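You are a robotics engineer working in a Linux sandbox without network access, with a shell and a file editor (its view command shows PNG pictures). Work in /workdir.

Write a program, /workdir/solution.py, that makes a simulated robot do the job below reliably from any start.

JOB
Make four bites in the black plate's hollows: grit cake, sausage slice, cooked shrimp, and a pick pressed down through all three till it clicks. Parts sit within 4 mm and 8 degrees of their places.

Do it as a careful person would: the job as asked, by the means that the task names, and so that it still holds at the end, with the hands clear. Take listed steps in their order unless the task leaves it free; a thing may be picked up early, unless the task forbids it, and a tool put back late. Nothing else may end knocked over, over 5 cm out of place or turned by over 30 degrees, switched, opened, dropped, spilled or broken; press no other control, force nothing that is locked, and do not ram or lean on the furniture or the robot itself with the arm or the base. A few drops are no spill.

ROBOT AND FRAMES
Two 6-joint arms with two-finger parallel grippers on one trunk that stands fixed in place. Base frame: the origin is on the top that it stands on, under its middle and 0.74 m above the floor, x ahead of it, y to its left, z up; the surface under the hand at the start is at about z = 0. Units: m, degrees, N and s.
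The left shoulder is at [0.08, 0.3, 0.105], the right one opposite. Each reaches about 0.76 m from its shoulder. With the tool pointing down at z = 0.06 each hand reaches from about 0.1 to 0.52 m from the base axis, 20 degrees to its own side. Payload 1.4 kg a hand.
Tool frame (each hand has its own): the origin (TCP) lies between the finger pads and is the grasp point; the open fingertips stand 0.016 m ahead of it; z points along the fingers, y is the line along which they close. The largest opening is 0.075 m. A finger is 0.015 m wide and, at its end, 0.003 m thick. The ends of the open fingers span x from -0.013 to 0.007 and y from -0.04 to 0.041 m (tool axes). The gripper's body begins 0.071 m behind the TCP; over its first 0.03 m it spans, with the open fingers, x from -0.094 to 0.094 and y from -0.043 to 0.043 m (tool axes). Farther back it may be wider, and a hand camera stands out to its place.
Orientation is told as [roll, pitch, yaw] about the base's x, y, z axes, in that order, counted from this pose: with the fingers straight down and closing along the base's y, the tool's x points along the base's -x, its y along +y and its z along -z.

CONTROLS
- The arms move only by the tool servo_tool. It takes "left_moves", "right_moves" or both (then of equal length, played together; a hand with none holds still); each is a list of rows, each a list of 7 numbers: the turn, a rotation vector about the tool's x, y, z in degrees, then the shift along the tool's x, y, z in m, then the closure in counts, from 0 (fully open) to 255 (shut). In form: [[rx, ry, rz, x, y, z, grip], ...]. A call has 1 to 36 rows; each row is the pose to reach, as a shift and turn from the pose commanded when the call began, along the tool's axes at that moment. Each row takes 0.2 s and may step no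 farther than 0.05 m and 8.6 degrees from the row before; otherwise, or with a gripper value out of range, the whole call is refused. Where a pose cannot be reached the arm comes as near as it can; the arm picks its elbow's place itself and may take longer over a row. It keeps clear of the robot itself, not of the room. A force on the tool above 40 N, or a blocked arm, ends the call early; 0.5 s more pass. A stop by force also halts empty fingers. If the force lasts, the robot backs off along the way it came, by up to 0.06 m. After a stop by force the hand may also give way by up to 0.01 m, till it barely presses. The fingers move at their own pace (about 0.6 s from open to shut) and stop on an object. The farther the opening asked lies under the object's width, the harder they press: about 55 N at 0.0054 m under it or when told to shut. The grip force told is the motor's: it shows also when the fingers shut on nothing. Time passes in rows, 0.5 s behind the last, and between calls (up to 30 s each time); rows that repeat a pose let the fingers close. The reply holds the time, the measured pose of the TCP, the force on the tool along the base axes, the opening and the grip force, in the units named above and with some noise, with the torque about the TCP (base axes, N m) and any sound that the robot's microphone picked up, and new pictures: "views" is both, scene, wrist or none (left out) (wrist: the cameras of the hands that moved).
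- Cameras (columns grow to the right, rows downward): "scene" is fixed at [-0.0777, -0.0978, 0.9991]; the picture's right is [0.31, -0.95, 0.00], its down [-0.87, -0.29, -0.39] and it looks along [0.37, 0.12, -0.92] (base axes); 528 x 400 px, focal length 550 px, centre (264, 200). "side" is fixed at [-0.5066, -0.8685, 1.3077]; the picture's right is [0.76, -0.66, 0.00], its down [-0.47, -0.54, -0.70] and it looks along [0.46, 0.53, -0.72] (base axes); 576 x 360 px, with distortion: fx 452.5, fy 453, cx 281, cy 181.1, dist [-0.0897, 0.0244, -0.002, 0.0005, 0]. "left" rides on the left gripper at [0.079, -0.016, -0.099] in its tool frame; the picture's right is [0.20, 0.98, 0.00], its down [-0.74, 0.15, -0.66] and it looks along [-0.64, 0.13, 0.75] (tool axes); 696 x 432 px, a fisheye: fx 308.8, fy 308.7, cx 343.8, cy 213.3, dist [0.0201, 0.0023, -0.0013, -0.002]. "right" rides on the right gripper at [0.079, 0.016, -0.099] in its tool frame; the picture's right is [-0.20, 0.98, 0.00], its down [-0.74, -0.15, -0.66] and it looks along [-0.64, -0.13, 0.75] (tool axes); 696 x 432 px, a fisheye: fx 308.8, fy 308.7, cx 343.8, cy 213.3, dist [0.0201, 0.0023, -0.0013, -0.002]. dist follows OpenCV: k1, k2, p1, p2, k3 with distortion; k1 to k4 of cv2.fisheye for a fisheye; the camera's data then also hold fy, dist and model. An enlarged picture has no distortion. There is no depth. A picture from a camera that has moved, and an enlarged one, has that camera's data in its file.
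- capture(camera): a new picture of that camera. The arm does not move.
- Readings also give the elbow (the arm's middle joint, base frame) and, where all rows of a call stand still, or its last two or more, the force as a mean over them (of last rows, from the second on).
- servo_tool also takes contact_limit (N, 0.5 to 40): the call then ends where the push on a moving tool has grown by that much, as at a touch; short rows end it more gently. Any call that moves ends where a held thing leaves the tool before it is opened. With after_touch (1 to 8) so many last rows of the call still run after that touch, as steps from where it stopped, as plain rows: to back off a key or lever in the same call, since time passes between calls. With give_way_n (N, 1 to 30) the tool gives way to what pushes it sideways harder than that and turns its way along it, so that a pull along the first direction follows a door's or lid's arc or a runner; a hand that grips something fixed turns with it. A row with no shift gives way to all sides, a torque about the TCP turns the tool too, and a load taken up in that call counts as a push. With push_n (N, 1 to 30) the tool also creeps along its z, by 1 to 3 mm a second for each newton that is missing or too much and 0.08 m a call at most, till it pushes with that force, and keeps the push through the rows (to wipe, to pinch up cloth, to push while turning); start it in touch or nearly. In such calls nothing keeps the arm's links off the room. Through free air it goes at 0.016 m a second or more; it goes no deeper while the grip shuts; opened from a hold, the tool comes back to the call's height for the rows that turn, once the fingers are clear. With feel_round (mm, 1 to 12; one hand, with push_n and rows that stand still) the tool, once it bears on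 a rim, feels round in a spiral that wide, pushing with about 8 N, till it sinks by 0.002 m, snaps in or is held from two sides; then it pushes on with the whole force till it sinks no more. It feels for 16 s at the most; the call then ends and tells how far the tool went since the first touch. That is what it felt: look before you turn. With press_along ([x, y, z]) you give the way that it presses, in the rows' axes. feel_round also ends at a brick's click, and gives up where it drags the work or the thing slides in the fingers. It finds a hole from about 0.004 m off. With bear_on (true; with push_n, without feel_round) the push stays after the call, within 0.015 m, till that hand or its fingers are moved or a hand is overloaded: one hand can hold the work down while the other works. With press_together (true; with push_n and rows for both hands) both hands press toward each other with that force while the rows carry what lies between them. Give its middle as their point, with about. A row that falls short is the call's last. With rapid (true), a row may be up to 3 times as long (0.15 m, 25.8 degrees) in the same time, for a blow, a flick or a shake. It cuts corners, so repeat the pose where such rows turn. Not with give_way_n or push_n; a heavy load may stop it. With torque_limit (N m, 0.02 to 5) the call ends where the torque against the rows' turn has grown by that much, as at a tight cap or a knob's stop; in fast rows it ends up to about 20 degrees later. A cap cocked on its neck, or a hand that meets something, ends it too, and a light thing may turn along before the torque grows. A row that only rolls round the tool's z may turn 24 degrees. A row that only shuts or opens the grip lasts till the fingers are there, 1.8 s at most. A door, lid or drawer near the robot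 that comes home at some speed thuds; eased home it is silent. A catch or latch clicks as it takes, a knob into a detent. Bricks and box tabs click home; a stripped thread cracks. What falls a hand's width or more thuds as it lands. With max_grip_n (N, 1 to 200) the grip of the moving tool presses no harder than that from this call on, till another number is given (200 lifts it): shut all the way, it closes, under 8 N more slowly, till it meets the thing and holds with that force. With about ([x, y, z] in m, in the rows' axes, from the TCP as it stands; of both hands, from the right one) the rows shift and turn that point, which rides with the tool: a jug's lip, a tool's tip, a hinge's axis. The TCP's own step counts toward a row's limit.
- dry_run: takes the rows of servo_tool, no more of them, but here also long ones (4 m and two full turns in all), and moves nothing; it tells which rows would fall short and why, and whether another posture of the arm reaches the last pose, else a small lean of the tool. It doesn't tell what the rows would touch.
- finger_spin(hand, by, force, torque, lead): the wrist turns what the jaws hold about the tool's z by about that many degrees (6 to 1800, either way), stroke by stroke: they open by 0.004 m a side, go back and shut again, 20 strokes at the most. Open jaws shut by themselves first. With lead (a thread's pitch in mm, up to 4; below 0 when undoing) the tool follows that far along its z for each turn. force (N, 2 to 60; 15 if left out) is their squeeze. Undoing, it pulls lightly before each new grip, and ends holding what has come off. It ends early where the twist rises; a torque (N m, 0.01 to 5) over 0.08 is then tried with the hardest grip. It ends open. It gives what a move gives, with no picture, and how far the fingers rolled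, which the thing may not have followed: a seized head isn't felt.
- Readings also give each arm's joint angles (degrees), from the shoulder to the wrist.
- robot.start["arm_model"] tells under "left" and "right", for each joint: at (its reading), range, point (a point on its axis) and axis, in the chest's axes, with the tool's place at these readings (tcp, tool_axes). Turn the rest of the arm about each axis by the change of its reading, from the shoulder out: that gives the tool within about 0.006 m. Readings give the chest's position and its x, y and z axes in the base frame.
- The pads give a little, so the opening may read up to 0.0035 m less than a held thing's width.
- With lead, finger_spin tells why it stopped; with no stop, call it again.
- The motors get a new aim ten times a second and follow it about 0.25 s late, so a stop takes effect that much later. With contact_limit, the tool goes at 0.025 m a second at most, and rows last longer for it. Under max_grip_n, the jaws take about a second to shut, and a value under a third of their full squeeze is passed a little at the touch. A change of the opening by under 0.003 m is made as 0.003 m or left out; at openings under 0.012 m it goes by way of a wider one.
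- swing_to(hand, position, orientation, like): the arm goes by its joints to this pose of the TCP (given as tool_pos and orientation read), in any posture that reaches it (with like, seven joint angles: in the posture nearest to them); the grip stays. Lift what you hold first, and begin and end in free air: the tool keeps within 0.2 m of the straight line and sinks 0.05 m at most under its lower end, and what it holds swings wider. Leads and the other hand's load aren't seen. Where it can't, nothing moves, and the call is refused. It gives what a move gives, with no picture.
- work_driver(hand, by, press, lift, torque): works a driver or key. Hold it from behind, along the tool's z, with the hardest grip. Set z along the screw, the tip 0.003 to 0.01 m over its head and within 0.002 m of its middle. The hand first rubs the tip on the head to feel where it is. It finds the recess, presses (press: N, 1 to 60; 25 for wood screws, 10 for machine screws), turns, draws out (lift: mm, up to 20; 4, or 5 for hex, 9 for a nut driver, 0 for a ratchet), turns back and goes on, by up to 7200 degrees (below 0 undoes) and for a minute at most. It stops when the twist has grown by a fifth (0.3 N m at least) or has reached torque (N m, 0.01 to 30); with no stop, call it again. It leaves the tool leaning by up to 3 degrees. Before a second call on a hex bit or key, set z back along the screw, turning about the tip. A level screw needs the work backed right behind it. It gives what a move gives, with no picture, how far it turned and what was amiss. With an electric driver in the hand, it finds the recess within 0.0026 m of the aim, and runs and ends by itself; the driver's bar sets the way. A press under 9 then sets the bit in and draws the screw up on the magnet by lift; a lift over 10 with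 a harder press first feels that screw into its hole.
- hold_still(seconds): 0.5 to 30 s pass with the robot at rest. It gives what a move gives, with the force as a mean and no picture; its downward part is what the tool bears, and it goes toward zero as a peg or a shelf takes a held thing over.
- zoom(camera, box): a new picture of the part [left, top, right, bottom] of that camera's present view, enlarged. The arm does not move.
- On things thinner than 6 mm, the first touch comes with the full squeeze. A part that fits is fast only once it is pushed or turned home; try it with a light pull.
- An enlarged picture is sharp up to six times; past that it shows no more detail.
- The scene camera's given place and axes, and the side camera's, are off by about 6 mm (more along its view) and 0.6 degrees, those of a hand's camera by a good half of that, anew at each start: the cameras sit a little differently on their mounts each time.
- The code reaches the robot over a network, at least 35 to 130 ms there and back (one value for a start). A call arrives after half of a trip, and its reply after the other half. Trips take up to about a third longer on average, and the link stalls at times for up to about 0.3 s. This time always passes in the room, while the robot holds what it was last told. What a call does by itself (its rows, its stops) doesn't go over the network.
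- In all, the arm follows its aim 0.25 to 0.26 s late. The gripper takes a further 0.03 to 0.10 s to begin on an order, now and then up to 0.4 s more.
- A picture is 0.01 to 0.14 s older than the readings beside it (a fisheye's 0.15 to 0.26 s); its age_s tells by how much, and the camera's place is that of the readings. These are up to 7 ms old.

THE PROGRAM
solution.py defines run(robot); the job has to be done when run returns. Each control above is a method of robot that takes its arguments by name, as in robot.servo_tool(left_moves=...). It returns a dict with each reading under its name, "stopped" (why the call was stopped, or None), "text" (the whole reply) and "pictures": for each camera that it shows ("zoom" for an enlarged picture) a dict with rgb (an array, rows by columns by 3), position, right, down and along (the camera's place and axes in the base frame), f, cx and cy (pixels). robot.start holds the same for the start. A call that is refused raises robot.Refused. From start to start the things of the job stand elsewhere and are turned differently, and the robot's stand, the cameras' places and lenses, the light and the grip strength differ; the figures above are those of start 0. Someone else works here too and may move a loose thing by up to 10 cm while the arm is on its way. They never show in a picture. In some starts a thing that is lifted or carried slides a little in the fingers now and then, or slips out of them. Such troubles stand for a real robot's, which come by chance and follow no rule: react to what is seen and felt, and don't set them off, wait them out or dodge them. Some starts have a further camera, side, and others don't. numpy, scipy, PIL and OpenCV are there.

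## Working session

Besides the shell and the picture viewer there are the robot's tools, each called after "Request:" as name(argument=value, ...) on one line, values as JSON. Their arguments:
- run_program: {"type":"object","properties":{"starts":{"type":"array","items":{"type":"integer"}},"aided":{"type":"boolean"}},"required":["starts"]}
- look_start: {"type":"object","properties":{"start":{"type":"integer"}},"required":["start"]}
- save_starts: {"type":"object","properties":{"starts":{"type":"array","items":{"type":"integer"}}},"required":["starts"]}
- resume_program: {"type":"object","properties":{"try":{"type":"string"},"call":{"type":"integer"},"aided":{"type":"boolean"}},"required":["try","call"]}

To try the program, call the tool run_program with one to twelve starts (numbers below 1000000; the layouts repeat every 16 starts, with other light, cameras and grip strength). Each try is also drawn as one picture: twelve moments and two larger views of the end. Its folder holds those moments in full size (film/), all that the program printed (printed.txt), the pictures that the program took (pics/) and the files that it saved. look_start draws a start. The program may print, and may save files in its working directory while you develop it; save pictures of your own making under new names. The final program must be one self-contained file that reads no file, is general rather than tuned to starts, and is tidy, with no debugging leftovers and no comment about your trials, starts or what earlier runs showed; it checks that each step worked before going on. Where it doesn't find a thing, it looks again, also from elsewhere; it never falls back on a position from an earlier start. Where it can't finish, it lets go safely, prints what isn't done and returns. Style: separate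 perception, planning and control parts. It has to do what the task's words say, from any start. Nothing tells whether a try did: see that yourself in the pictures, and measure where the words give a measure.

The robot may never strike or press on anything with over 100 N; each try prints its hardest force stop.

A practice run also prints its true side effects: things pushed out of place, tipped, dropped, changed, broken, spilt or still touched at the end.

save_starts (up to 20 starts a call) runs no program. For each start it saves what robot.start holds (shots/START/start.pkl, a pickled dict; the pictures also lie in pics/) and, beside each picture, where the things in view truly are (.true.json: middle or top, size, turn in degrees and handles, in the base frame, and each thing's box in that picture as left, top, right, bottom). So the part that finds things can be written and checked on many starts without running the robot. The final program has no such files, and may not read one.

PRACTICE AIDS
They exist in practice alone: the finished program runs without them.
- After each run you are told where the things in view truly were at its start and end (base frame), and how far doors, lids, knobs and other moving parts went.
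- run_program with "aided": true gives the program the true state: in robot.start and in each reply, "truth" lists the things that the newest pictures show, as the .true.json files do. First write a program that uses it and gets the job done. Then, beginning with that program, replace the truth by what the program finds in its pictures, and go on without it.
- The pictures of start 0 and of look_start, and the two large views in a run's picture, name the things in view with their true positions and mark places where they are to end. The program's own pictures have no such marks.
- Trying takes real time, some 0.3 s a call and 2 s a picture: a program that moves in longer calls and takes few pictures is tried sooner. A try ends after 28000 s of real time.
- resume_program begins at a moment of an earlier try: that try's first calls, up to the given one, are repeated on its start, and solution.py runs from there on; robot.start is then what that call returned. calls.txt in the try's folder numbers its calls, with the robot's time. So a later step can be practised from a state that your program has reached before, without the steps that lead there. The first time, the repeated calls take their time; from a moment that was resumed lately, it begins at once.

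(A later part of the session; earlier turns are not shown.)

```bash
cd /workdir && awk '$1>=225 && $1<=440' runs/086_start250/trace.txt | grep -v "aim-read" | cut -c1-170
```

```text
225 314   shut 0.0398 1.9 N asked 0.0402 
228 316   held shri d(tool) [-0.1 1.1 -0.3 -0.1 0.1 -0.4] sup 0.71 tilt 0.5 grip 1.8 vs true [1.5 -5.6 2.0] tilt 0 yaw -0
231 321   held shri d(tool) [0.2 0.0 -0.2 0.2 0.1 -0.4] sup 0.71 tilt 0.6 grip 1.6 vs true [-1.1 -1.3 0.7] tilt 1 yaw -1
231 321   plate d [-0.4 0.2 -0.6 -0.0 -0.0 -0.1] sup 0.89
231 321   measure saus [0.321 0.218 0.026] d [0.1 -0.1 -0.0 -0.0] sup 0.88 cand 0.00 vs true [-0.5 0.4 -0.0] tilt 0
236 332   settle [-0.5 0.5 -0.5 0.1 0.1 0.2] calls 5
237 334   settle [0.3 0.2 0.1 -0.2 -0.1 0.3] calls 1
242 338   plate d [-0.1 0.4 0.7 0.0 -0.0 -0.0] sup 0.89
242 338   measure shri [0.321 0.218 0.037] d [-0.2 0.2 0.1 -0.1] sup 0.83 cand 0.00 vs true [-0.5 -0.6 0.1] tilt 0 yaw -0
242 338 PLACED shrimp 0 [-1.6 1.4 37.0] -0.1
242 338 MOVE pick left [0.365 -0.178 0.005] -> 0 cost 0.5 lean -35
246 344   measure pick [0.359 -0.179 0.006] d [-6.1 -1.2 1.2 -0.0] sup 0.91 cand 0.88 vs true [1.4 -5.7 1.1] tilt 3
246 344 LEFT LOOSE pick 0 [394.5 47.2 6.1] 
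248 347   settle [0.2 -0.8 0.7 0.1 0.2 0.0] calls 1
252 355   settle [0.0 0.2 -1.0 0.1 -0.1 -0.1] calls 4
254 358   shut 0.0124 31.9 N asked 0.0000 
257 360   held pick d(tool) [3.8 0.8 -2.4 -0.9 8.4 0.7] sup 0.91 tilt 8.3 grip 32.0 vs true [-6.2 -16.8 4.8] tilt 8
260 365   held pick d(tool) [0.5 -0.1 0.1 0.2 1.7 -0.2] sup 0.91 tilt 1.6 grip 31.4 vs true [-0.1 -3.1 0.2] tilt 1
260 365   plate d [-1.4 -0.6 -1.0 -0.0 0.0 -0.2] sup 0.84
260 365   measure shri [0.321 0.217 0.036] d [1.0 -0.0 0.1 -13.1] sup 0.60 cand 0.00 vs true [-0.5 0.4 0.1] tilt 0 yaw -13
260 365 LEFT LOOSE shrimp 0 [-1.6 2.3 37.1] -13.2
260 365 NOWAY the shrimp of bite 1 has moved
263 370   held pick d(tool) [0.4 -0.1 -0.2 0.1 0.9 -0.1] sup 0.90 tilt 1.1 grip 31.3 vs true [-1.2 -0.9 0.5] tilt 2
267 378   settle [0.4 0.4 -0.6 0.1 0.0 -0.2] calls 4
270 384   settle [0.3 -0.2 1.5 0.0 -0.0 0.0] calls 3
271 386   settle [-0.5 -0.3 0.5 -0.1 0.2 -0.2] calls 1
272 387   slide [0.1 0.3 0.9 -0.1 0.0 -0.0]
273 389   slide [0.1 0.5 1.5 -0.1 0.0 -0.0]
278 394   measure pick [0.354 -0.168 0.005] d [-3.5 6.7 -1.6 0.0] sup 0.91 cand 0.00 vs true [-5.4 -3.5 1.5] tilt 8
278 394 MOVE shrimp left [0.321 0.217 0.036] -> 0 cost 0.2 lean 0
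282 399   plate d [0.6 0.2 0.2 0.0 -0.0 0.2] sup 0.89
282 399   measure shri [0.321 0.218 0.037] d [-0.9 -0.0 0.1 13.3] sup 0.84 cand 0.60 vs true [-0.5 -0.5 0.2] tilt 0 yaw 0
282 399 MOVE shrimp left [0.321 0.218 0.036] -> 0 cost 0.2 lean 0
285 402   plate d [0.6 0.3 0.2 0.0 0.0 0.1] sup 0.89
285 402   measure shri [0.321 0.218 0.037] d [-0.1 0.0 0.1 -0.1] sup 0.81 cand 0.60 vs true [-0.5 -0.5 0.1] tilt 0 yaw 0
285 402 PLACED shrimp 0 [-1.5 1.5 37.0] 0.1
285 402 MOVE pick right [0.455 -0.160 0.005] -> 0 cost 0.5 lean -35
292 416   measure pick [0.454 -0.160 0.005] d [-0.8 0.0 0.1 0.0] sup 0.91 cand 0.91 vs true [1.2 0.0 0.6] tilt 3
292 416 LEFT LOOSE pick 0 [373.8 142.5 5.6] 
294 419   settle [1.2 0.9 -0.3 0.1 -0.0 0.1] calls 1
295 421   settle [0.1 0.6 -0.0 -0.3 0.0 -0.0] calls 1
297 423   shut 0.0129 32.0 N asked 0.0000 
300 426   held pick d(tool) [2.4 1.0 -2.6 -0.8 2.2 0.5] sup 0.89 tilt 2.5 grip 32.4 vs true [0.5 -3.5 1.7] tilt 3
303 430   held pick d(tool) [0.4 -0.2 0.1 0.1 0.9 -0.1] sup 0.91 tilt 1.1 grip 31.6 vs true [1.2 -0.9 0.3] tilt 1
303 430   plate d [-0.2 0.4 -0.4 -0.0 0.0 0.1] sup 0.80
303 430   measure shri [0.321 0.218 0.036] d [-0.0 -0.1 0.0 -0.2] sup 0.86 cand 0.00 vs true [-0.4 -0.4 0.0] tilt 0 yaw -0
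308 441   settle [-0.1 -0.0 -1.3 -0.1 -0.1 -0.1] calls 5
310 445   settle [0.0 0.3 -0.0 -0.1 -0.2 0.2] calls 2
311 447   settle [-1.2 -1.5 -5.3 -0.8 0.4 0.0] calls 1
313 448 NOWAY the pick did not go home
316 452   held pick d(tool) [-0.0 -0.5 0.2 0.3 0.5 -0.2] sup 0.91 tilt 0.7 grip 31.9 vs true [0.0 -0.1 0.3] tilt 1
316 452   plate d [-1.1 -0.4 -0.1 0.0 -0.0 -0.2] sup 0.84
316 452   measure shri [0.319 0.218 0.036] d [-1.0 -0.1 -0.0 1.8] sup 0.81 cand 0.00 vs true [-1.3 -0.5 -0.0] tilt 0 yaw 2
317 454   settle [-0.2 -0.4 -0.2 -0.1 -0.2 -0.4] calls 1
321 462   settle [-0.2 -0.6 -1.3 -0.1 0.1 -0.1] calls 4
322 464   settle [-1.4 -1.3 -5.3 -0.6 0.1 -0.1] calls 1
326 466 NOWAY the pick did not go home
329 470   held pick d(tool) [0.6 -0.3 -0.7 0.2 0.9 -0.1] sup 0.91 tilt 2.7 grip 31.3 vs true [1.9 0.3 1.4] tilt 2
329 470   plate d [1.0 -0.2 1.1 0.0 0.0 0.3] sup 0.76
329 470   measure shri [0.319 0.218 0.037] d [-0.9 -0.1 0.0 -0.2] sup 0.83 cand 0.00 vs true [-1.3 0.1 0.0] tilt 0 yaw 1
330 472   settle [0.2 -0.6 -0.8 0.0 0.2 0.1] calls 1
331 474   settle [0.6 -0.0 -1.1 0.0 0.1 0.1] calls 1
332 476   settle [-0.3 -1.2 -4.6 -0.3 0.2 -0.0] calls 1
334 478 NOWAY the pick did not go home
337 482   held pick d(tool) [0.9 0.2 -0.9 -0.1 1.1 0.1] sup 0.89 tilt 1.7 grip 31.4 vs true [1.5 -0.8 -0.1] tilt 0
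337 482   plate d [-0.3 -0.1 -0.9 -0.0 0.0 -0.2] sup 0.83
337 482   measure shri [0.319 0.217 0.036] d [-0.9 -0.0 -0.0 0.1] sup 0.88 cand 0.00 vs true [-0.3 -0.3 -0.0] tilt 0 yaw 1
343 494   settle [0.7 0.6 0.6 0.1 -0.1 -0.2] calls 6
348 504   settle [0.1 0.2 0.3 -0.1 -0.2 0.1] calls 5
349 506   settle [-1.3 -1.1 -5.1 -0.9 0.2 -0.3] calls 1
351 508 NOWAY the pick did not go home
354 512   held pick d(tool) [-1.2 -0.3 0.7 0.2 -1.1 -0.1] sup 0.54 tilt 0.7 grip 31.6 vs true [0.1 0.8 0.8] tilt 1
358 520   settle [-0.8 -0.2 0.3 -0.2 -0.1 0.0] calls 4
359 522   settle [0.1 -0.6 -0.8 0.1 0.3 0.0] calls 1
360 524   settle [0.4 1.0 -0.7 0.3 -0.1 -0.1] calls 1
361 526   slide [-0.0 -0.5 -0.0 -0.4 0.2 0.1]
362 527   slide [-0.1 -0.3 -0.6 -0.4 0.3 -0.1]
367 532   measure pick [0.454 -0.153 0.005] d [3.0 6.6 0.2 -0.0] sup 0.87 cand 0.00 vs true [-3.4 -0.2 2.1] tilt 9
367 532 MOVE pick left [0.354 -0.168 0.005] -> 0 cost 0.8 lean -35
374 548   measure pick [0.356 -0.170 0.004] d [2.1 -2.2 -0.2 -0.0] sup 0.91 cand 0.00 vs true [-2.9 -3.1 1.2] tilt 8
374 548 LEFT LOOSE pick 0 [385.3 44.6 5.2] 
376 551   settle [-0.6 0.1 -1.2 0.2 0.1 -0.0] calls 1
378 555   settle [-0.2 0.5 0.8 0.1 0.1 0.0] calls 2
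380 558   shut 0.0126 31.8 N asked 0.0000 
383 560   held pick d(tool) [-8.0 0.1 3.4 -0.1 -5.5 0.1] sup 0.90 tilt 5.6 grip 32.1 vs true [3.1 -3.1 2.6] tilt 7
386 564   held pick d(tool) [-0.1 0.0 -0.1 -0.0 -0.1 0.0] sup 0.90 tilt 1.3 grip 31.9 vs true [0.5 1.4 0.6] tilt 3
386 564   plate d [-0.7 -0.2 0.0 0.0 -0.0 -0.0] sup 0.90
386 564   measure shri [0.318 0.218 0.036] d [-0.1 0.3 0.1 -1.3] sup 0.83 cand 0.00 vs true [-0.6 0.0 0.1] tilt 0 yaw -0
389 570   settle [0.0 0.2 1.0 0.0 -0.2 0.0] calls 3
391 574   settle [0.1 -0.6 -0.2 -0.0 -0.2 -0.0] calls 2
392 576   settle [0.3 -0.6 -1.0 0.1 -0.1 -0.1] calls 1
393 578   slide [-0.1 -0.5 -0.8 -0.1 0.1 -0.1]
394 579   slide [0.4 -0.4 -0.7 -0.0 0.1 -0.1]
394 579   before press [0.4 -0.4 4.3 -0.0 0.1 -0.1]
397 584   press True [0.1 0.8 1.1 -0.0 0.4 0.1] calls 3
397 584 PLACED pick 0 [-1.4 1.5 11.0] 
398 584   plate d [2.2 0.6 1.1 -0.0 -0.0 0.4] sup 0.86
398 584   measure grit [0.320 0.218 0.008] d [-1.7 0.1 0.6 -0.0] sup 0.84 cand 0.00 vs true [-0.3 0.0 0.6] tilt 0
398 584   measure shri [0.319 0.219 0.038] d [-0.6 0.6 0.2 -3.9] sup 0.75 cand 0.00 vs true [-1.1 -0.5 0.2] tilt 0 yaw -4
398 584   BITE hold 0 grit[-1.4 -0.0 7.6] shri[-2.1 -0.6 37.2] tip[-1.6 -0.2 11.0]
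401 590   settle [-0.4 -0.1 -0.8 0.1 -0.1 0.2] calls 3
402 590   plate d [-1.3 -1.0 -0.6 -0.0 0.0 -0.3] sup 0.82
402 590   measure grit [0.320 0.216 0.009] d [-0.2 -0.7 2.0 -0.0] sup 0.84 cand 0.00 vs true [-0.6 0.6 0.0] tilt 1
402 590   measure shri [0.319 0.218 0.039] d [0.3 0.5 2.6 -2.1] sup 0.76 cand 0.00 vs true [-1.0 -0.6 0.6] tilt 1 yaw -2
402 590   BITE hold 0 grit[-0.7 1.5 9.0] shri[-2.0 0.4 39.6] tip[-1.0 1.1 13.5]
404 594   settle [0.5 0.2 0.2 -0.1 -0.3 0.2] calls 2
405 594   plate d [0.2 -0.0 0.2 -0.0 -0.0 0.0] sup 0.83
405 594   measure grit [0.319 0.215 0.008] d [-1.9 -2.0 1.3 -0.0] sup 0.88 cand 0.00 vs true [-0.3 -0.1 0.3] tilt 1
405 594   measure shri [0.318 0.216 0.039] d [-1.6 -0.9 1.6 -2.2] sup 0.75 cand 0.00 vs true [-1.6 -0.5 0.6] tilt 1 yaw -2
405 594   BITE hold 0 grit[0.7 -0.2 8.3] shri[-0.6 -1.5 38.6] tip[0.5 -0.5 12.2]
405 594   centred 0 [0.5 -0.5 12.2] calls 3
410 599   plate d [-0.6 0.3 0.0 0.0 -0.0 -0.1] sup 0.88
410 599   measure grit [0.318 0.215 0.008] d [-1.9 -1.6 0.7 0.0] sup 0.85 cand 0.00 vs true [-0.6 -0.2 0.7] tilt 0
410 599   measure shri [0.317 0.217 0.038] d [-1.7 -0.4 1.1 -0.9] sup 0.83 cand 0.00 vs true [-1.1 -0.6 1.1] tilt 0 yaw -1
410 599   BITE free 0 grit[0.4 -0.2 7.7] shri[-1.1 -1.6 38.1] tip[0.6 3.1 68.4]
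410 599 MOVE sausage slice left [0.185 -0.042 0.000] -> 1 cost 0.1 lean -7
414 605   measure saus [0.186 -0.043 0.000] d [0.6 -0.6 0.0 0.0] sup 0.91 cand 0.92 vs true [0.2 -0.1 0.1] tilt 0
414 605 LEFT LOOSE sausage slice 1 [183.4 -127.6 0.1] 
417 610   settle [-0.7 -0.2 0.2 -0.0 0.2 0.1] calls 2
419 614   settle [-0.6 0.4 0.0 0.1 0.2 0.2] calls 2
421 616   shut 0.0437 0.1 N asked 0.0433 
423 619   shut 0.0409 1.6 N asked 0.0413 
426 622   shut 0.0430 0.0 N asked 0.0429 
428 625   shut 0.0405 2.7 N asked 0.0406 
431 627   held saus d(tool) [0.1 0.2 0.3 -0.0 0.0 0.0] sup 0.87 tilt 0.4 grip 2.6 vs true [-0.8 0.0 -0.4] tilt 0
434 630   held saus d(tool) [-0.0 -0.0 -0.0 -0.0 0.0 -0.0] sup 0.89 tilt 0.1 grip 2.6 vs true [0.1 1.2 -1.2] tilt 0
434 630   plate d [0.9 -0.2 -0.6 0.0 -0.0 -0.1] sup 0.83
434 630   measure grit [0.319 0.138 0.006] d [-0.2 0.4 0.0 -0.0] sup 0.86 cand 0.00 vs true [-0.5 -0.1 0.0] tilt 0
435 632   settle [0.4 0.2 0.2 -0.2 -0.0 0.1] calls 1
436 634   settle [0.0 0.0 -0.3 -0.0 0.2 0.1] calls 1
```

```bash
cd /workdir && for p in "226 545 590" "263 236 285" "266 275 325"; do set -- $p; echo "== $1"; awk -v a=$2 -v b=$3 '$1>=a && $1<=b' runs/086_start$1/trace.txt | cut -c1-170; done
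```

```text
== 226
545 736   measure pick [0.535 -0.098 0.005] d [-1.4 -3.5 0.2 -0.0] sup 0.91 cand 0.91 vs true [165.2 236.0 -5.9] tilt 0
545 736 LEFT LOOSE pick 2 [242.5 237.2 5.1] 
547 739   settle [-0.8 0.8 -1.2 0.1 -0.0 0.1] calls 1
550 745   settle [-0.2 -0.3 -0.5 -0.2 0.2 -0.1] calls 3
552 748   shut 0.0126 37.7 N asked 0.0000 
555 750   held pick d(tool) [1.1 -0.1 -0.8 -0.3 2.3 0.2] sup 0.91 tilt 2.3 grip 37.8 vs true [165.7 235.7 47.9] tilt 0
558 754   held pick d(tool) [0.7 0.1 -0.3 -0.1 1.4 0.1] sup 0.91 tilt 1.8 grip 37.1 vs true [-60.5 -9.7 47.4] tilt 0
558 754   plate d [1.4 -0.1 -0.5 -0.0 -0.0 -0.2] sup 0.77
558 754   measure shri [0.320 0.163 0.037] d [0.0 0.1 0.0 -0.1] sup 0.85 cand 0.00 vs true [-1.0 -0.6 0.0] tilt 0 yaw 0
561 761   settle [-0.1 -0.6 0.8 -0.1 0.1 -0.0] calls 3
563 765   settle [0.2 -0.2 -0.2 -0.1 0.0 -0.1] calls 2
564 767   settle [-0.9 -0.9 -3.7 -0.5 0.4 0.0] calls 1
566 768 NOWAY the pick did not go home
569 772   held pick d(tool) [-0.8 -0.2 0.7 0.1 -0.4 -0.1] sup 0.91 tilt 0.7 grip 38.3 vs true [-71.1 -17.6 48.1] tilt 0
569 772   plate d [-1.0 0.1 0.3 0.0 0.0 0.1] sup 0.70
569 772   measure shri [0.320 0.164 0.037] d [1.0 0.8 0.1 0.8] sup 0.74 cand 0.00 vs true [-0.7 -0.5 0.1] tilt 0 yaw -0
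570 775   settle [-0.2 -0.2 0.7 -0.2 -0.0 0.1] calls 1
572 779   settle [0.4 -0.2 -1.1 -0.3 0.0 -0.1] calls 2
573 781   settle [0.1 -0.7 -2.1 -0.3 -0.1 0.1] calls 1
574 782   slide [-0.4 -0.4 -2.6 -0.3 0.1 -0.1]
575 783   slide [-0.3 -0.7 -2.9 -0.4 0.1 -0.1]
575 783   before press [-0.3 -0.7 2.1 -0.4 0.1 -0.1]
577 786   press True [1.4 -1.8 -0.3 -0.4 0.1 -0.3] calls 2
577 786 PLACED pick 2 [0.1 -0.1 11.0] 
578 786   plate d [2.1 -1.1 -0.1 0.0 0.0 -0.3] sup 0.69
578 786   measure grit [0.322 0.161 0.008] d [0.3 -1.3 0.8 -0.0] sup 0.70 cand 0.00 vs true [-0.2 1.7 0.8] tilt 1
578 786   measure shri [0.320 0.162 0.037] d [-1.5 -0.3 0.3 5.5] sup 0.53 cand 0.00 vs true [-1.0 -0.6 0.3] tilt 1 yaw 5
578 786   BITE hold 2 grit[1.1 0.2 7.8] shri[0.3 -2.1 37.3] tip[1.5 -0.6 10.8]
581 792   settle [0.2 0.3 0.2 -0.0 0.2 0.0] calls 3
582 792   plate d [-0.9 0.8 0.3 0.0 0.0 0.1] sup 0.65
582 792   measure grit [0.321 0.161 0.008] d [0.7 -2.2 0.8 0.0] sup 0.75 cand 0.00 vs true [-0.2 0.2 0.8] tilt 1
582 792   measure shri [0.319 0.162 0.038] d [-1.2 -1.2 1.1 4.9] sup 0.61 cand 0.00 vs true [-1.0 -1.2 1.1] tilt 1 yaw 4
582 792   BITE hold 2 grit[2.0 0.7 7.8] shri[1.1 -1.7 38.1] tip[1.8 1.0 11.3]
585 799   settle [0.4 -0.5 -1.2 -0.2 0.1 0.0] calls 3
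586 799   plate d [-0.8 0.3 -0.1 0.0 0.0 0.1] sup 0.67
586 799   measure grit [0.321 0.163 0.009] d [1.0 -0.8 2.1 -0.0] sup 0.84 cand 0.00 vs true [-0.6 0.4 0.1] tilt 1
586 799   measure shri [0.320 0.165 0.039] d [0.6 1.2 1.5 25.9] sup 0.54 cand 0.00 vs true [-1.6 0.5 -0.5] tilt 1 yaw 26
586 799   BITE hold 2 grit[0.5 0.8 9.1] shri[-1.4 -0.1 38.5] tip[0.0 1.8 12.7]
586 799   centred 2 [0.0 1.8 12.7] calls 4
== 263
236 316   plate d [-0.5 -0.4 0.2 -0.0 -0.0 -0.1] sup 0.85
236 316   measure shri [0.314 0.189 0.037] d [-0.9 -0.1 0.1 -0.2] sup 0.86 cand 0.00 vs true [-1.4 -0.9 0.1] tilt 0 yaw 1
236 316 PLACED shrimp 0 [0.5 0.3 37.0] -0.2
236 316 MOVE pick left [0.355 -0.164 0.005] -> 0 cost 0.4 lean -35
240 322   measure pick [0.354 -0.163 0.005] d [-1.7 0.9 -0.2 0.0] sup 0.86 cand 0.91 vs true [-0.0 1.6 -0.4] tilt 3
240 322 LEFT LOOSE pick 0 [353.6 35.5 4.6] 
244 329   settle [-0.4 -0.8 0.1 0.2 -0.1 -0.0] calls 3
245 331   settle [-0.0 0.9 0.1 0.1 -0.1 0.1] calls 1
247 334   shut 0.0126 33.5 N asked 0.0000 
250 336   held pick d(tool) [2.4 0.4 -2.2 -0.2 4.3 0.2] sup 0.89 tilt 4.3 grip 33.8 vs true [-3.9 -0.5 0.4] tilt 4
253 340   held pick d(tool) [0.7 -0.1 -0.2 0.1 1.6 -0.1] sup 0.91 tilt 1.6 grip 34.1 vs true [-0.7 -2.3 -0.3] tilt 1
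253 340   plate d [-0.6 0.1 -0.6 -0.0 0.0 -0.1] sup 0.75
253 340   measure shri [0.314 0.189 0.037] d [0.4 -0.3 0.1 -0.6] sup 0.77 cand 0.00 vs true [-1.2 -0.4 0.1] tilt 0 yaw 0
256 347   settle [0.4 -0.4 1.2 -0.2 -0.3 0.1] calls 3
257 349   settle [-0.2 -0.4 0.2 -0.0 -0.2 -0.1] calls 1
258 351   settle [-0.1 -0.8 -0.9 0.1 -0.3 -0.1] calls 1
259 352   slide [1.4 0.0 4.6 -0.3 -0.6 0.1]
261 354 NOWAY the pick did not go home
264 357   held pick d(tool) [-0.6 0.0 0.7 0.0 -0.4 -0.0] sup 0.89 tilt 0.3 grip 33.1 vs true [1.0 -0.1 0.9] tilt 2
264 357   plate d [0.6 -1.3 -0.1 0.0 -0.0 -0.0] sup 0.84
264 357   measure shri [0.315 0.188 0.037] d [1.2 -0.7 -0.0 -0.1] sup 0.81 cand 0.00 vs true [-0.7 -1.4 -0.0] tilt 0 yaw -1
266 362   settle [-0.3 -0.2 -0.2 0.0 -0.1 0.0] calls 2
270 369   settle [-0.5 -0.5 -0.4 -0.2 0.2 0.0] calls 4
271 371   settle [-0.2 -0.1 0.3 -0.1 -0.3 -0.1] calls 1
272 373   slide [0.1 -0.7 1.9 0.1 -0.1 -0.2]
273 374   slide [1.1 0.3 0.8 0.2 -0.3 0.0]
273 374   before press [1.1 0.3 5.8 0.2 -0.3 0.0]
276 378   press True [-0.6 -0.9 0.9 0.3 0.3 0.1] calls 3
276 378 PLACED pick 0 [0.5 1.0 11.0] 
277 378   plate d [-1.0 -1.1 0.6 -0.0 0.0 -0.0] sup 0.67
277 378   measure grit [0.313 0.188 0.008] d [-0.2 0.7 0.5 0.0] sup 0.80 cand 0.00 vs true [-0.6 -0.5 0.5] tilt 0
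277 378   measure shri [0.312 0.188 0.038] d [-2.0 1.5 1.3 -18.5] sup 0.63 cand 0.00 vs true [-1.5 -2.0 1.3] tilt 0 yaw -18
277 378   BITE hold 0 grit[-0.6 0.6 7.5] shri[-0.5 -1.0 38.3] tip[-0.3 1.0 11.2]
277 378   centred 0 [-0.3 1.0 11.2] calls 1
282 384   plate d [1.1 1.4 -0.8 0.0 0.0 0.1] sup 0.85
282 384   measure grit [0.314 0.190 0.007] d [-0.6 1.3 0.8 -0.0] sup 0.78 cand 0.00 vs true [-1.2 -0.9 0.8] tilt 0
282 384   measure shri [0.314 0.189 0.037] d [-0.9 0.7 0.1 -0.6] sup 0.73 cand 0.00 vs true [-0.8 -0.9 0.1] tilt 0 yaw -0
282 384   BITE free 0 grit[-1.2 0.2 7.8] shri[0.2 0.1 37.1] tip[-18.9 -9.5 59.9]
282 384 MOVE sausage slice left [0.188 0.322 -0.000] -> 1 cost 0.2 lean 0
== 266
275 380   plate d [-0.4 0.3 0.5 0.0 -0.0 -0.1] sup 0.87
275 380   measure shri [0.308 0.212 0.037] d [0.3 -1.1 0.1 0.5] sup 0.82 cand 0.00 vs true [-1.3 -0.8 0.1] tilt 0 yaw 1
275 380 PLACED shrimp 0 [0.7 -1.8 37.0] 0.5
275 380 MOVE pick right [0.360 -0.180 0.005] -> 0 cost 0.5 lean -35
282 394   measure pick [0.359 -0.181 0.005] d [-0.5 -0.8 0.3 -0.0] sup 0.91 cand 0.89 vs true [-0.2 0.5 0.1] tilt 3
282 394 LEFT LOOSE pick 0 [392.9 53.3 5.1] 
284 397   settle [0.8 0.5 1.0 0.3 -0.3 -0.1] calls 1
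286 401   settle [0.2 0.1 0.6 -0.2 0.1 0.1] calls 2
288 404   shut 0.0126 32.5 N asked 0.0000 
291 406   held pick d(tool) [3.6 0.6 -3.6 -0.6 3.1 0.4] sup 0.90 tilt 3.1 grip 32.7 vs true [0.2 -3.8 1.3] tilt 3
294 410   held pick d(tool) [-0.3 -0.2 0.7 0.1 0.1 -0.1] sup 0.91 tilt 0.1 grip 32.6 vs true [-0.4 -1.1 -0.2] tilt 0
294 410   plate d [-0.9 0.2 -0.5 -0.0 0.0 0.0] sup 0.78
294 410   measure shri [0.308 0.212 0.037] d [0.4 0.1 0.0 -0.1] sup 0.87 cand 0.00 vs true [-1.4 -0.3 0.0] tilt 0 yaw 0
298 419   settle [-1.6 -1.2 -5.2 -0.6 0.2 0.1] calls 4
300 420 NOWAY the pick did not go home
303 423   held pick d(tool) [-0.1 -0.2 0.2 0.1 0.2 -0.1] sup 0.91 tilt 0.5 grip 32.5 vs true [-0.9 0.9 0.3] tilt 1
303 423   plate d [-0.2 0.7 -0.5 -0.0 0.0 -0.2] sup 0.83
303 423   measure shri [0.308 0.212 0.036] d [0.1 -0.4 -0.0 1.3] sup 0.78 cand 0.00 vs true [-1.0 -0.4 -0.0] tilt 0 yaw 2
308 434   settle [0.7 0.9 0.8 -0.1 -0.3 0.1] calls 5
311 440   settle [-0.1 0.1 -0.3 -0.1 -0.1 0.1] calls 3
312 442   settle [-0.7 0.0 -0.2 -0.1 0.3 -0.0] calls 1
313 443   slide [-1.1 0.3 -5.1 -0.5 0.4 -0.0]
314 444   slide [-0.9 0.3 -2.7 -0.4 0.1 0.3]
314 444   before press [-0.9 0.3 2.3 -0.4 0.1 0.3]
316 447   press True [1.1 -1.2 0.1 -0.0 -0.1 -0.1] calls 2
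316 447 PLACED pick 0 [-0.4 -2.2 11.0] 
317 447   plate d [1.5 -1.7 -0.2 -0.0 0.0 -0.1] sup 0.86
317 447   measure grit [0.309 0.212 0.006] d [0.1 -0.8 0.5 -0.0] sup 0.67 cand 0.00 vs true [-0.0 0.8 0.5] tilt 0
317 447   measure shri [0.308 0.213 0.035] d [-1.2 2.5 -1.0 0.9] sup 0.68 cand 0.00 vs true [-2.7 0.3 -1.0] tilt 0 yaw 1
317 447   BITE hold 0 grit[-0.0 -2.2 7.5] shri[-1.7 -2.8 36.0] tip[-0.8 -2.7 11.3]
322 458   settle [0.8 -0.8 0.1 -0.4 -0.2 -0.3] calls 5
323 458   plate d [-1.4 1.3 0.7 -0.0 0.0 0.3] sup 0.84
323 458   measure grit [0.310 0.212 0.008] d [3.8 -1.4 1.1 -0.0] sup 0.63 cand 0.00 vs true [-1.3 0.5 1.1] tilt 0
323 458   measure shri [0.310 0.214 0.036] d [2.4 1.9 -1.0 1.0] sup 0.61 cand 0.00 vs true [-3.1 -0.1 -1.0] tilt 0 yaw 1
323 458   BITE hold 0 grit[0.6 1.4 8.1] shri[-1.1 0.9 36.0] tip[0.5 1.1 11.5]
325 462   settle [-0.3 0.4 0.1 -0.1 0.2 0.1] calls 2
```

```bash
cd /workdir && cat dev/log.py; sed -n 305,314p runs/086_start250/calls.txt | cut -c1-300; ls runs/086_start250; grep -h -B1 -A0 "did not go home" runs/0[678]*/trace.txt | grep -v NOWAY | grep -v "^--" | cut -c1-120 | wc -l; for f in runs/0[678]*/trace.txt; do grep -H -B4 "did not go home" $f | grep -v "aim-read\|angles" | grep -B1 "did not go home" | grep -v "NOWAY\|^--" | sed 's/runs\///; s/\/trace.txt//' | cut -c1-120; done
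```

```text
# ---- dev
import pickle, time, os, traceback
np.set_printoptions(suppress=True, linewidth=200, precision=3)
LOG = []
class Spy:
    def __init__(s, robot):
        s.r = robot; s.start = robot.start; s.Refused = robot.Refused; s.clock = 0; s.truth = robot.start.get('truth'); s.n = 0; s.last = robot.start
    def __getattr__(s, name):
        f = getattr(s.r, name)
        def call(**k):
            r = f(**k); s.n += 1; s.clock = r.get('clock', s.clock); s.last = r
            if r.get('truth'): s.truth = r['truth']
            x = [x for x in r['text'].split('\n') if not x.startswith(('left_', 'right_', 'chest', 'clock', 'head', 'taken')) and 'joints allow' not in x and 'times;' not in x and 'stops so far' not in x and not x.startswith('stopped in')]
            if (x and x != ['heard: snap'] or r['stopped']) and name != 'dry_run': print('  !!', s.n, s.clock, name, str(x)[:150], str(r['stopped'])[:60])
            return r
        return call
def save(): pickle.dump(LOG, open('log.pkl', 'wb'))
305 434.6 s servo_tool
306 436.6 s servo_tool
307 438.6 s servo_tool
308 440.6 s servo_tool
309 442.8 s servo_tool
310 444.8 s servo_tool
311 446.8 s servo_tool
312 446.9 s dry_run
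313 448.5 s servo_tool
314 448.8 s dry_run
calls.txt
clutter22.png
clutter745.png
film
film.png
log.pkl
pics
printed.txt
solution.py
trace.txt
68
060_start25-517 765   settle [0.4 -0.9 -4.3 -0.3 0.1 -0.2] calls 1
060_start36-1009 1463   slide [-0.1 -0.5 5.1 0.0 0.1 -0.1]
060_start36-1020 1483   slide [-0.5 0.5 4.8 -0.1 -0.0 0.1]
060_start36-1033 1510   slide [3.1 -0.2 9.3 0.1 -1.4 -0.4]
060_start36-1047 1535   slide [-1.3 -0.6 8.6 -0.4 -0.1 -0.2]
060_start36-1086 1600   slide [5.5 4.0 9.2 1.6 -1.4 -0.2]
060_start36-1095 1615   slide [-0.7 4.1 8.6 1.6 -0.0 -0.4]
060_start36-1105 1637   settle [-2.3 1.3 -3.6 0.3 0.7 0.1] calls 1
060_start36-1152 1709   settle [-5.2 -1.5 -4.9 -0.3 1.3 -0.1] calls 1
060_start36-1165 1732   settle [-5.4 -0.9 -4.0 -0.2 1.2 -0.3] calls 1
060_start36-1176 1755   settle [0.3 -2.0 -4.7 -0.4 0.4 0.2] calls 1
060_start36-1188 1776   settle [-1.5 -1.5 -4.7 -0.6 0.6 0.0] calls 1
060_start36-1253 1883   slide [0.8 0.0 5.0 0.1 -0.2 -0.1]
060_start36-1265 1908   slide [0.0 0.8 5.3 0.1 -0.3 0.0]
060_start36-1277 1932   slide [0.0 0.1 4.6 0.2 0.0 -0.1]
060_start36-1286 1948   slide [-0.5 1.0 6.1 0.1 -0.4 -0.0]
060_start36-1329 2022   slide [-0.4 -0.4 7.0 0.1 -0.3 0.1]
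060_start36-1339 2042   slide [-0.9 0.1 6.0 -0.0 -0.5 -0.2]
060_start36-1348 2058   settle [-1.6 0.6 -4.6 0.1 0.5 -0.0] calls 1
060_start36-1357 2076   slide [0.7 0.7 6.4 -0.0 -0.0 0.0]
060_start36-1398 2144   slide [-0.9 1.8 7.4 0.5 -0.1 0.0]
060_start36-1409 2169   slide [0.7 -1.6 7.2 -0.5 -0.2 -0.2]
060_start36-1421 2194   slide [1.3 2.2 6.7 0.5 -0.7 -0.1]
060_start36-1430 2214   slide [1.5 -0.7 6.8 -0.7 -0.8 -0.5]
060_start36-1440 2237   slide [2.9 2.1 11.6 1.0 -2.0 -0.2]
060_start36-1460 2279   slide [-0.9 -3.2 10.5 -1.3 -0.5 -0.2]
060_start36-1472 2300   slide [-1.1 -0.9 9.9 -1.6 0.5 0.3]
060_start36-1486 2329   slide [3.0 0.5 5.9 0.3 -1.2 -0.1]
060_start36-1504 2368   slide [1.9 -1.1 5.7 -0.6 -0.2 0.0]
060_start36-1519 2395   slide [0.8 0.4 5.4 -0.4 0.3 0.2]
060_start36-1528 2414   slide [3.1 2.3 7.1 0.5 -1.3 -0.0]
064_start10-261 394   slide [1.6 -0.7 5.8 -0.5 -0.8 0.1]
064_start10-579 877   settle [-0.1 -1.3 -3.9 -0.5 0.2 -0.3] calls 1
068_start31-783 1095   settle [-1.0 -0.6 -4.0 -0.3 0.1 0.2] calls 1
068_start38-584 869   settle [0.7 0.1 -4.0 -0.3 0.2 -0.0] calls 1
069_start39-550 798   settle [0.8 1.6 -3.6 -0.1 0.1 -0.0] calls 1
069_start41-579 816   slide [0.0 0.2 4.6 0.4 -0.1 0.1]
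069_start50-535 787   settle [0.3 1.1 -4.4 -0.3 -0.0 0.1] calls 1
069_start53-631 880   settle [-0.1 1.2 -4.1 -0.3 0.3 0.1] calls 1
069_start54-639 891   settle [-0.0 -2.3 -5.7 -0.7 0.3 -0.3] calls 1
070_start57-701 987   settle [0.7 0.8 -4.2 -0.3 0.1 -0.1] calls 1
070_start64-328 493   settle [0.2 0.5 -5.4 -0.5 0.2 -0.0] calls 1
070_start66-609 810   settle [-1.0 -0.9 -5.3 -0.6 0.3 -0.2] calls 1
076_start80-286 394   settle [-0.7 -2.3 -4.3 -0.5 0.3 -0.1] calls 1
076_start86-640 920   slide [-0.2 2.2 6.1 0.7 -0.4 -0.0]
076_start87-328 416   settle [0.3 -0.5 -3.5 -0.3 0.1 -0.1] calls 1
076_start87-342 440   settle [-2.0 -2.7 -5.6 -0.6 0.2 -0.2] calls 1
076_start88-265 389   settle [-0.2 -0.9 -4.5 -0.6 0.3 -0.2] calls 1
079_start80-643 915   settle [-0.5 -0.5 -4.1 -0.3 0.3 0.2] calls 1
081_start99-279 402   settle [0.6 0.3 -4.8 -0.5 0.2 0.0] calls 1
082_start207-360 448   slide [1.1 -0.3 4.3 -0.4 -0.5 -0.3]
084_start213-599 870   settle [-0.6 -0.6 -3.5 -0.3 0.1 0.1] calls 1
084_start218-272 397   slide [3.0 -1.6 7.3 -0.4 -1.4 -0.2]
084_start218-290 424   press False [4.3 -0.4 0.1 0.3 -1.1 0.8] calls 8
084_start218-410 588   settle [-2.6 -2.8 -7.0 -0.9 0.5 -0.2] calls 1
084_start218-435 631   settle [-1.5 -1.8 -5.7 -0.9 0.4 0.1] calls 1
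084_start218-445 648   settle [-0.9 -1.6 -7.2 -0.7 0.5 -0.1] calls 1
084_start225-480 718   settle [0.4 2.5 3.0 0.6 -0.2 0.1] calls 1
086_start226-564 767   settle [-0.9 -0.9 -3.7 -0.5 0.4 0.0] calls 1
086_start250-311 447   settle [-1.2 -1.5 -5.3 -0.8 0.4 0.0] calls 1
086_start250-322 464   settle [-1.4 -1.3 -5.3 -0.6 0.1 -0.1] calls 1
086_start250-332 476   settle [-0.3 -1.2 -4.6 -0.3 0.2 -0.0] calls 1
086_start250-349 506   settle [-1.3 -1.1 -5.1 -0.9 0.2 -0.3] calls 1
086_start263-259 352   slide [1.4 0.0 4.6 -0.3 -0.6 0.1]
086_start266-298 419   settle [-1.6 -1.2 -5.2 -0.6 0.2 0.1] calls 4
```

```bash
cd /workdir && for f in runs/0[678]*/trace.txt; do grep -H -B2 "has moved" $f | grep "measure" | sed 's/runs\///; s/\/trace.txt//' | cut -c1-170; done; awk '$1>=290 && $1<=520' runs/086_start236/trace.txt | grep -v "aim-read\|settle\|shut" | cut -c1-150
```

```text
064_start26-345 493   measure shri [0.312 0.222 0.036] d [-2.3 1.9 -0.0 -1.8] sup 0.85 cand 0.00 vs true [-1.0 -0.5 -0.0] tilt 0 yaw -0
064_start26-387 554   measure saus [0.314 0.222 0.027] d [-3.9 2.1 -0.0 -0.0] sup 0.88 cand 0.00 vs true [0.4 0.2 -0.0] tilt 0
064_start26-444 626   measure grit [0.314 0.222 0.006] d [-2.9 2.2 0.1 0.0] sup 0.88 cand 0.00 vs true [-0.4 0.5 0.1] tilt 0
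070_start57-225 314   measure grit [0.307 0.255 0.007] d [-3.0 0.4 0.1 0.0] sup 0.81 cand 0.00 vs true [0.3 0.3 0.1] tilt 0
070_start63-509 741   measure grit [0.203 0.120 0.007] d [-1.7 -2.6 0.1 0.0] sup 0.79 cand 0.00 vs true [0.5 -0.7 0.1] tilt 0
082_start59-509 706   measure grit [0.310 -0.235 0.007] d [-3.0 -1.2 0.0 0.0] sup 0.88 cand 0.00 vs true [0.3 0.3 0.0] tilt 0
084_start218-395 559   measure shri [0.315 0.216 0.037] d [-3.7 2.3 -0.0 28.6] sup 0.75 cand 0.00 vs true [-0.1 -0.5 1.0] tilt 1 yaw -1
084_start220-322 462   measure shri [0.132 0.145 0.037] d [-3.9 2.2 0.0 0.2] sup 0.87 cand 0.00 vs true [-0.7 -0.6 0.0] tilt 0 yaw 1
084_start220-361 519   measure saus [0.134 0.145 0.027] d [-4.0 2.1 -0.0 0.0] sup 0.82 cand 0.00 vs true [-1.3 -0.2 -0.0] tilt 0
086_start236-365 508   measure shri [0.138 0.133 0.037] d [-3.8 2.8 0.0 0.8] sup 0.84 cand 0.00 vs true [-0.5 -0.8 0.0] tilt 0 yaw 1
086_start236-410 576   measure saus [0.140 0.133 0.027] d [-4.3 3.7 -0.1 -0.0] sup 0.83 cand 0.00 vs true [-1.2 0.3 -0.1] tilt 0
086_start236-466 652   measure grit [0.140 0.133 0.007] d [-3.7 2.1 0.0 0.0] sup 0.90 cand 0.00 vs true [-0.2 -0.6 0.0] tilt 0
086_start236-713 1008   measure grit [0.268 -0.064 0.007] d [-3.0 -1.4 0.0 -0.0] sup 0.84 cand 0.00 vs true [-0.7 -0.1 0.0] tilt 0
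086_start250-260 365   measure shri [0.321 0.217 0.036] d [1.0 -0.0 0.1 -13.1] sup 0.60 cand 0.00 vs true [-0.5 0.4 0.1] tilt 0 yaw -13
296 417   held pick d(tool) [5.7 -0.4 -2.6 0.1 4.5 -0.1] sup 0.91 tilt 4.1 grip 32.7 vs true [0.7 7.3 0.4] tilt 3
299 422   held pick d(tool) [-0.2 0.2 0.3 -0.1 -0.1 0.1] sup 0.83 tilt 0.2 grip 31.9 vs true [-0.6 2.5 0.5] tilt 1
299 422   plate d [3.1 2.9 -0.0 0.0 -0.0 0.5] sup 0.94
299 422   measure shri [0.145 0.130 0.037] d [0.4 -0.8 0.1 -0.9] sup 0.82 cand 0.00 vs true [-0.2 -1.0 0.1] tilt 0 yaw -1
306 435   slide [0.8 0.3 1.0 -0.2 -0.2 0.3]
307 437   slide [-1.2 -0.8 0.2 -0.4 -0.0 -0.1]
307 437   before press [-1.2 -0.8 5.2 -0.4 -0.0 -0.1]
310 441 SETBACK the left arm stopped: out of reach
310 441   get clear holding pick opening 0.0126 tool [0.137 0.139 0.085]
311 442   take aim [2.9 -1.4 1.7 -0.4 -0.8 0.1]
314 444   held pick d(tool) [0.4 0.3 -0.2 -0.2 0.5 0.1] sup 0.83 tilt 2.7 grip 32.5 vs true [-1.6 -3.4 -1.0] tilt 1
317 448   held pick d(tool) [-0.5 0.1 0.4 -0.0 -0.5 0.0] sup 0.90 tilt 0.8 grip 32.2 vs true [-0.4 -2.6 -0.7] tilt 2
326 466   slide [0.0 -0.2 -0.9 -0.0 0.3 0.2]
327 467   slide [0.9 1.0 -4.7 0.2 0.1 0.3]
332 472   measure pick [0.318 -0.190 0.005] d [-5.4 4.6 -0.4 -0.0] sup 0.91 cand 0.00 vs true [-4.6 -3.9 1.0] tilt 8
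336 480   measure pick [0.415 -0.200 0.005] d [-0.5 -0.1 0.0 0.0] sup 0.91 cand 1.00 vs true [2.2 -1.8 0.0] tilt 3
337 480   measure saus [0.528 0.352 -0.000] d [-0.9 -0.5 -0.1 0.0] sup 0.91 cand 1.00 vs true [2.9 3.9 -0.1] tilt 0
338 480   measure saus [0.536 -0.199 -0.000] d [-0.1 -1.4 -0.1 0.0] sup 0.87 cand 1.00 vs true [1.7 -2.8 -0.1] tilt 0
339 480   measure pick [0.368 -0.200 0.005] d [-0.3 -0.1 0.0 0.0] sup 0.91 cand 1.00 vs true [2.1 -2.0 0.0] tilt 3
340 480   measure pick [0.462 -0.199 0.005] d [0.4 0.1 0.0 0.0] sup 0.88 cand 1.00 vs true [27.9 38.1 0.0] tilt 3
341 480   measure saus [0.178 -0.171 -0.000] d [-1.1 -1.8 -0.0 0.0] sup 0.87 cand 1.00 vs true [-2.4 -1.9 -0.0] tilt 0
342 480   measure pick [0.314 -0.191 0.005] d [-1.6 -1.7 0.0 0.0] sup 0.85 cand 0.98 vs true [-4.5 -3.3 1.0] tilt 8
343 480   measure shri [0.449 0.136 0.004] d [1.1 -0.5 0.1 -3.4] sup 0.88 cand 0.75 vs true [0.8 1.4 0.1] tilt 0 yaw -1
344 480   measure shri [0.446 0.057 0.004] d [-0.0 0.3 0.1 3.1] sup 0.88 cand 0.71 vs true [2.1 0.5 0.1] tilt 0 yaw -1
345 480   measure shri [0.445 -0.021 0.004] d [-0.0 -0.3 0.1 6.9] sup 0.91 cand 0.68 vs true [2.5 0.2 0.1] tilt 0 yaw -0
346 480   measure shri [0.140 0.136 0.037] d [-2.2 5.7 0.0 -0.4] sup 0.80 cand 0.00 vs true [-2.0 2.1 0.0] tilt 0 yaw -0
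347 480   measure grit [0.186 0.070 0.007] d [1.3 2.0 0.0 -0.0] sup 0.89 cand 0.00 vs true [-1.4 2.2 0.0] tilt 0
348 480   measure grit [0.228 0.004 0.007] d [0.2 1.4 0.0 0.0] sup 0.86 cand 0.00 vs true [-1.3 0.9 0.0] tilt 0
349 480   measure grit [0.270 -0.062 0.007] d [-0.5 0.5 0.0 0.0] sup 0.85 cand 0.00 vs true [-0.4 0.2 0.0] tilt 0
349 480 survey plate [0.206 0.035 -0.000] -56.9 card [0.528 0.070 0.000] [0, 3, 3, 4] spots 12
349 480   TILTED bamboo pick [0.310 -0.179 0.044] foot/top [0.004 0.084] tilt 8
349 480   bites [3, 1, 1, 1] strays []
349 480 MOVE pick right [0.368 -0.200 0.005] -> 0 cost 0.6 lean -35
354 494   measure pick [0.371 -0.198 0.005] d [2.4 1.5 0.2 0.0] sup 0.91 cand 0.91 vs true [2.1 0.8 0.2] tilt 3
354 494 LEFT LOOSE pick 0 [402.1 10.2 5.2] 
362 504   held pick d(tool) [-0.3 0.9 -0.6 -1.0 0.2 0.7] sup 0.90 tilt 1.3 grip 32.4 vs true [-0.8 0.9 1.4] tilt 1
365 508   held pick d(tool) [0.5 -0.1 -0.3 0.1 0.3 -0.1] sup 0.91 tilt 0.5 grip 32.1 vs true [-0.1 -0.6 0.0] tilt 0
365 508   plate d [-0.9 -0.1 -0.3 -0.0 0.0 -0.1] sup 0.82
365 508   measure shri [0.138 0.133 0.037] d [-3.8 2.8 0.0 0.8] sup 0.84 cand 0.00 vs true [-0.5 -0.8 0.0] tilt 0 yaw 1
365 508 LEFT LOOSE shrimp 0 [-1.9 -3.5 37.0] 0.2
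365 508 NOWAY the shrimp of bite 1 has moved
368 513   held pick d(tool) [-0.4 -0.1 0.2 0.0 -0.3 -0.0] sup 0.91 tilt 0.1 grip 32.5 vs true [0.7 2.3 1.4] tilt 0
377 531   slide [-0.3 0.0 0.7 -0.1 -0.1 0.1]
378 532   slide [0.6 0.1 1.6 0.2 0.1 -0.2]
383 537   measure pick [0.362 -0.200 0.004] d [-7.5 -3.0 -0.9 0.0] sup 0.91 cand 0.00 vs true [-0.2 -1.2 0.6] tilt 8
383 537 MOVE shrimp left [0.138 0.133 0.037] -> 0 cost 0.3 lean 0
391 554   plate d [0.3 -2.4 0.2 0.0 0.0 -0.2] sup 0.87
391 554   measure shri [0.138 0.131 0.037] d [-0.5 0.7 0.1 -0.7] sup 0.78 cand 0.84 vs true [-1.3 -0.8 0.2] tilt 0 yaw 0
391 554 LEFT LOOSE shrimp 0 [-2.7 -3.6 37.0] -0.5
407 574   held shri d(tool) [0.7 -0.3 0.2 -0.2 0.2 0.5] sup 0.74 tilt 0.3 grip 3.4 vs true [-2.1 -0.0 0.4] tilt 0 yaw -1
410 576   held shri d(tool) [0.6 -0.1 -0.6 -0.2 0.3 -0.1] sup 0.69 tilt 0.3 grip 2.5 vs true [-1.7 0.3 0.1] tilt 0 yaw -0
410 576   plate d [0.9 -0.1 -0.1 -0.0 0.0 -0.0] sup 0.86
410 576   measure saus [0.140 0.133 0.027] d [-4.3 3.7 -0.1 -0.0] sup 0.83 cand 0.00 vs true [-1.2 0.3 -0.1] tilt 0
410 576 LEFT LOOSE sausage slice 0 [-3.5 -1.8 26.9] 
410 576 NOWAY the sausage slice of bite 1 has moved
413 578   held shri d(tool) [0.3 -0.0 -0.4 -0.1 0.4 -0.5] sup 0.74 tilt 0.6 grip 2.4 vs true [-2.5 -0.4 0.9] tilt 1 yaw -0
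423 593   plate d [0.0 -0.1 0.1 -0.0 0.0 -0.0] sup 0.86
423 593   measure shri [0.138 0.131 0.037] d [0.0 -0.6 0.1 -0.2] sup 0.78 cand 0.00 vs true [-1.7 -0.6 0.2] tilt 0 yaw -1
423 593 MOVE shrimp left [0.138 0.131 0.037] -> [0.298 0.298 0.000] cost 0.8 lean -7
427 604   plate d [-0.6 2.4 -0.2 -0.0 0.0 0.3] sup 0.88
427 604   measure shri [0.137 0.132 0.037] d [0.6 -0.6 0.1 0.7] sup 0.88 cand 0.00 vs true [-0.9 -0.5 0.1] tilt 0 yaw -0
437 616   held shri d(tool) [-0.0 0.5 -0.0 0.1 0.6 0.7] sup 0.66 tilt 0.6 grip 2.0 vs true [-0.4 -1.0 0.1] tilt 0 yaw -1
440 620   held shri d(tool) [-0.3 -0.0 0.4 0.0 0.2 -0.3] sup 0.70 tilt 0.5 grip 1.9 vs true [-2.3 -0.5 -0.4] tilt 1 yaw 0
449 633   measure shri [0.298 0.298 0.001] d [-0.4 -0.9 1.0 -0.0] sup 0.80 cand 0.00 vs true [-1.8 -1.5 1.3] tilt 0 yaw -0
449 633 MOVE sausage slice left [0.139 0.135 0.027] -> 0 cost 0.5 lean -7
453 638   plate d [0.1 -0.3 -0.0 -0.0 0.0 0.0] sup 0.88
453 638   measure saus [0.139 0.134 0.027] d [0.2 -0.6 0.0 0.0] sup 0.91 cand 0.83 vs true [-0.6 0.2 -0.0] tilt 0
453 638 LEFT LOOSE sausage slice 0 [-2.8 -2.0 27.0] 
463 650   held saus d(tool) [0.1 -0.1 -0.4 -0.0 -0.0 0.0] sup 0.85 tilt 0.2 grip 1.4 vs true [0.0 0.2 0.1] tilt 0
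466 652   held saus d(tool) [0.1 0.0 -0.3 -0.0 -0.0 0.0] sup 0.87 tilt 0.1 grip 1.6 vs true [-0.5 -0.4 0.5] tilt 0
466 652   plate d [0.8 0.2 0.3 -0.0 0.0 0.0] sup 0.83
466 652   measure grit [0.140 0.133 0.007] d [-3.7 2.1 0.0 0.0] sup 0.90 cand 0.00 vs true [-0.2 -0.6 0.0] tilt 0
466 652 LEFT LOOSE grit cake 0 [-1.9 -1.9 7.0] 
466 652 NOWAY the grit cake of bite 1 has moved
469 661   held saus d(tool) [0.1 0.1 0.1 -0.0 0.0 0.0] sup 0.72 tilt 0.2 grip 1.9 vs true [0.3 -1.6 0.0] tilt 1
476 670   plate d [-0.8 -1.9 0.1 -0.0 -0.0 -0.4] sup 0.83
476 670   measure saus [0.138 0.133 0.027] d [-0.5 0.8 -0.0 0.0] sup 0.79 cand 0.00 vs true [-0.5 -0.2 -0.4] tilt 0
476 670 MOVE sausage slice left [0.138 0.133 0.027] -> [0.323 0.075 0.000] cost 1.3 lean -7
480 675   plate d [-0.6 -0.6 -1.2 -0.0 -0.0 -0.0] sup 0.85
480 675   measure saus [0.138 0.133 0.026] d [0.3 0.1 0.1 0.0] sup 0.79 cand 0.00 vs true [-0.2 0.3 0.1] tilt 0
490 687   held saus d(tool) [-0.2 0.1 -0.8 -0.0 0.0 0.0] sup 0.85 tilt 0.2 grip 2.1 vs true [-1.4 1.0 1.1] tilt 0
493 693   held saus d(tool) [0.1 -0.0 -0.2 -0.0 -0.0 0.0] sup 0.85 tilt 0.1 grip 1.7 vs true [-4.5 3.4 1.2] tilt 1
500 702   measure saus [0.325 0.075 -0.000] d [1.1 0.5 -0.4 0.0] sup 0.91 cand 0.00 vs true [-3.9 2.1 0.7] tilt 0
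500 702 MOVE grit cake left [0.139 0.131 0.006] -> 0 cost 0.8 lean 0
504 707   plate d [0.6 1.9 0.5 0.0 0.0 0.3] sup 0.93
504 707   measure grit [0.140 0.133 0.007] d [0.2 0.5 0.1 -0.0] sup 0.91 cand 0.90 vs true [-0.5 -0.2 0.1] tilt 0
504 707 PLACED grit cake 0 [-2.2 -1.5 7.0] 
504 707 MOVE sausage slice left [0.528 0.352 -0.000] -> 0 cost 0.6 lean -7
508 715   measure saus [0.527 0.356 0.000] d [-1.0 4.3 0.4 0.0] sup 0.87 cand 0.91 vs true [-2.1 6.0 0.8] tilt 0
508 715 LEFT LOOSE sausage slice 0 [22.3 444.8 0.8] 
```

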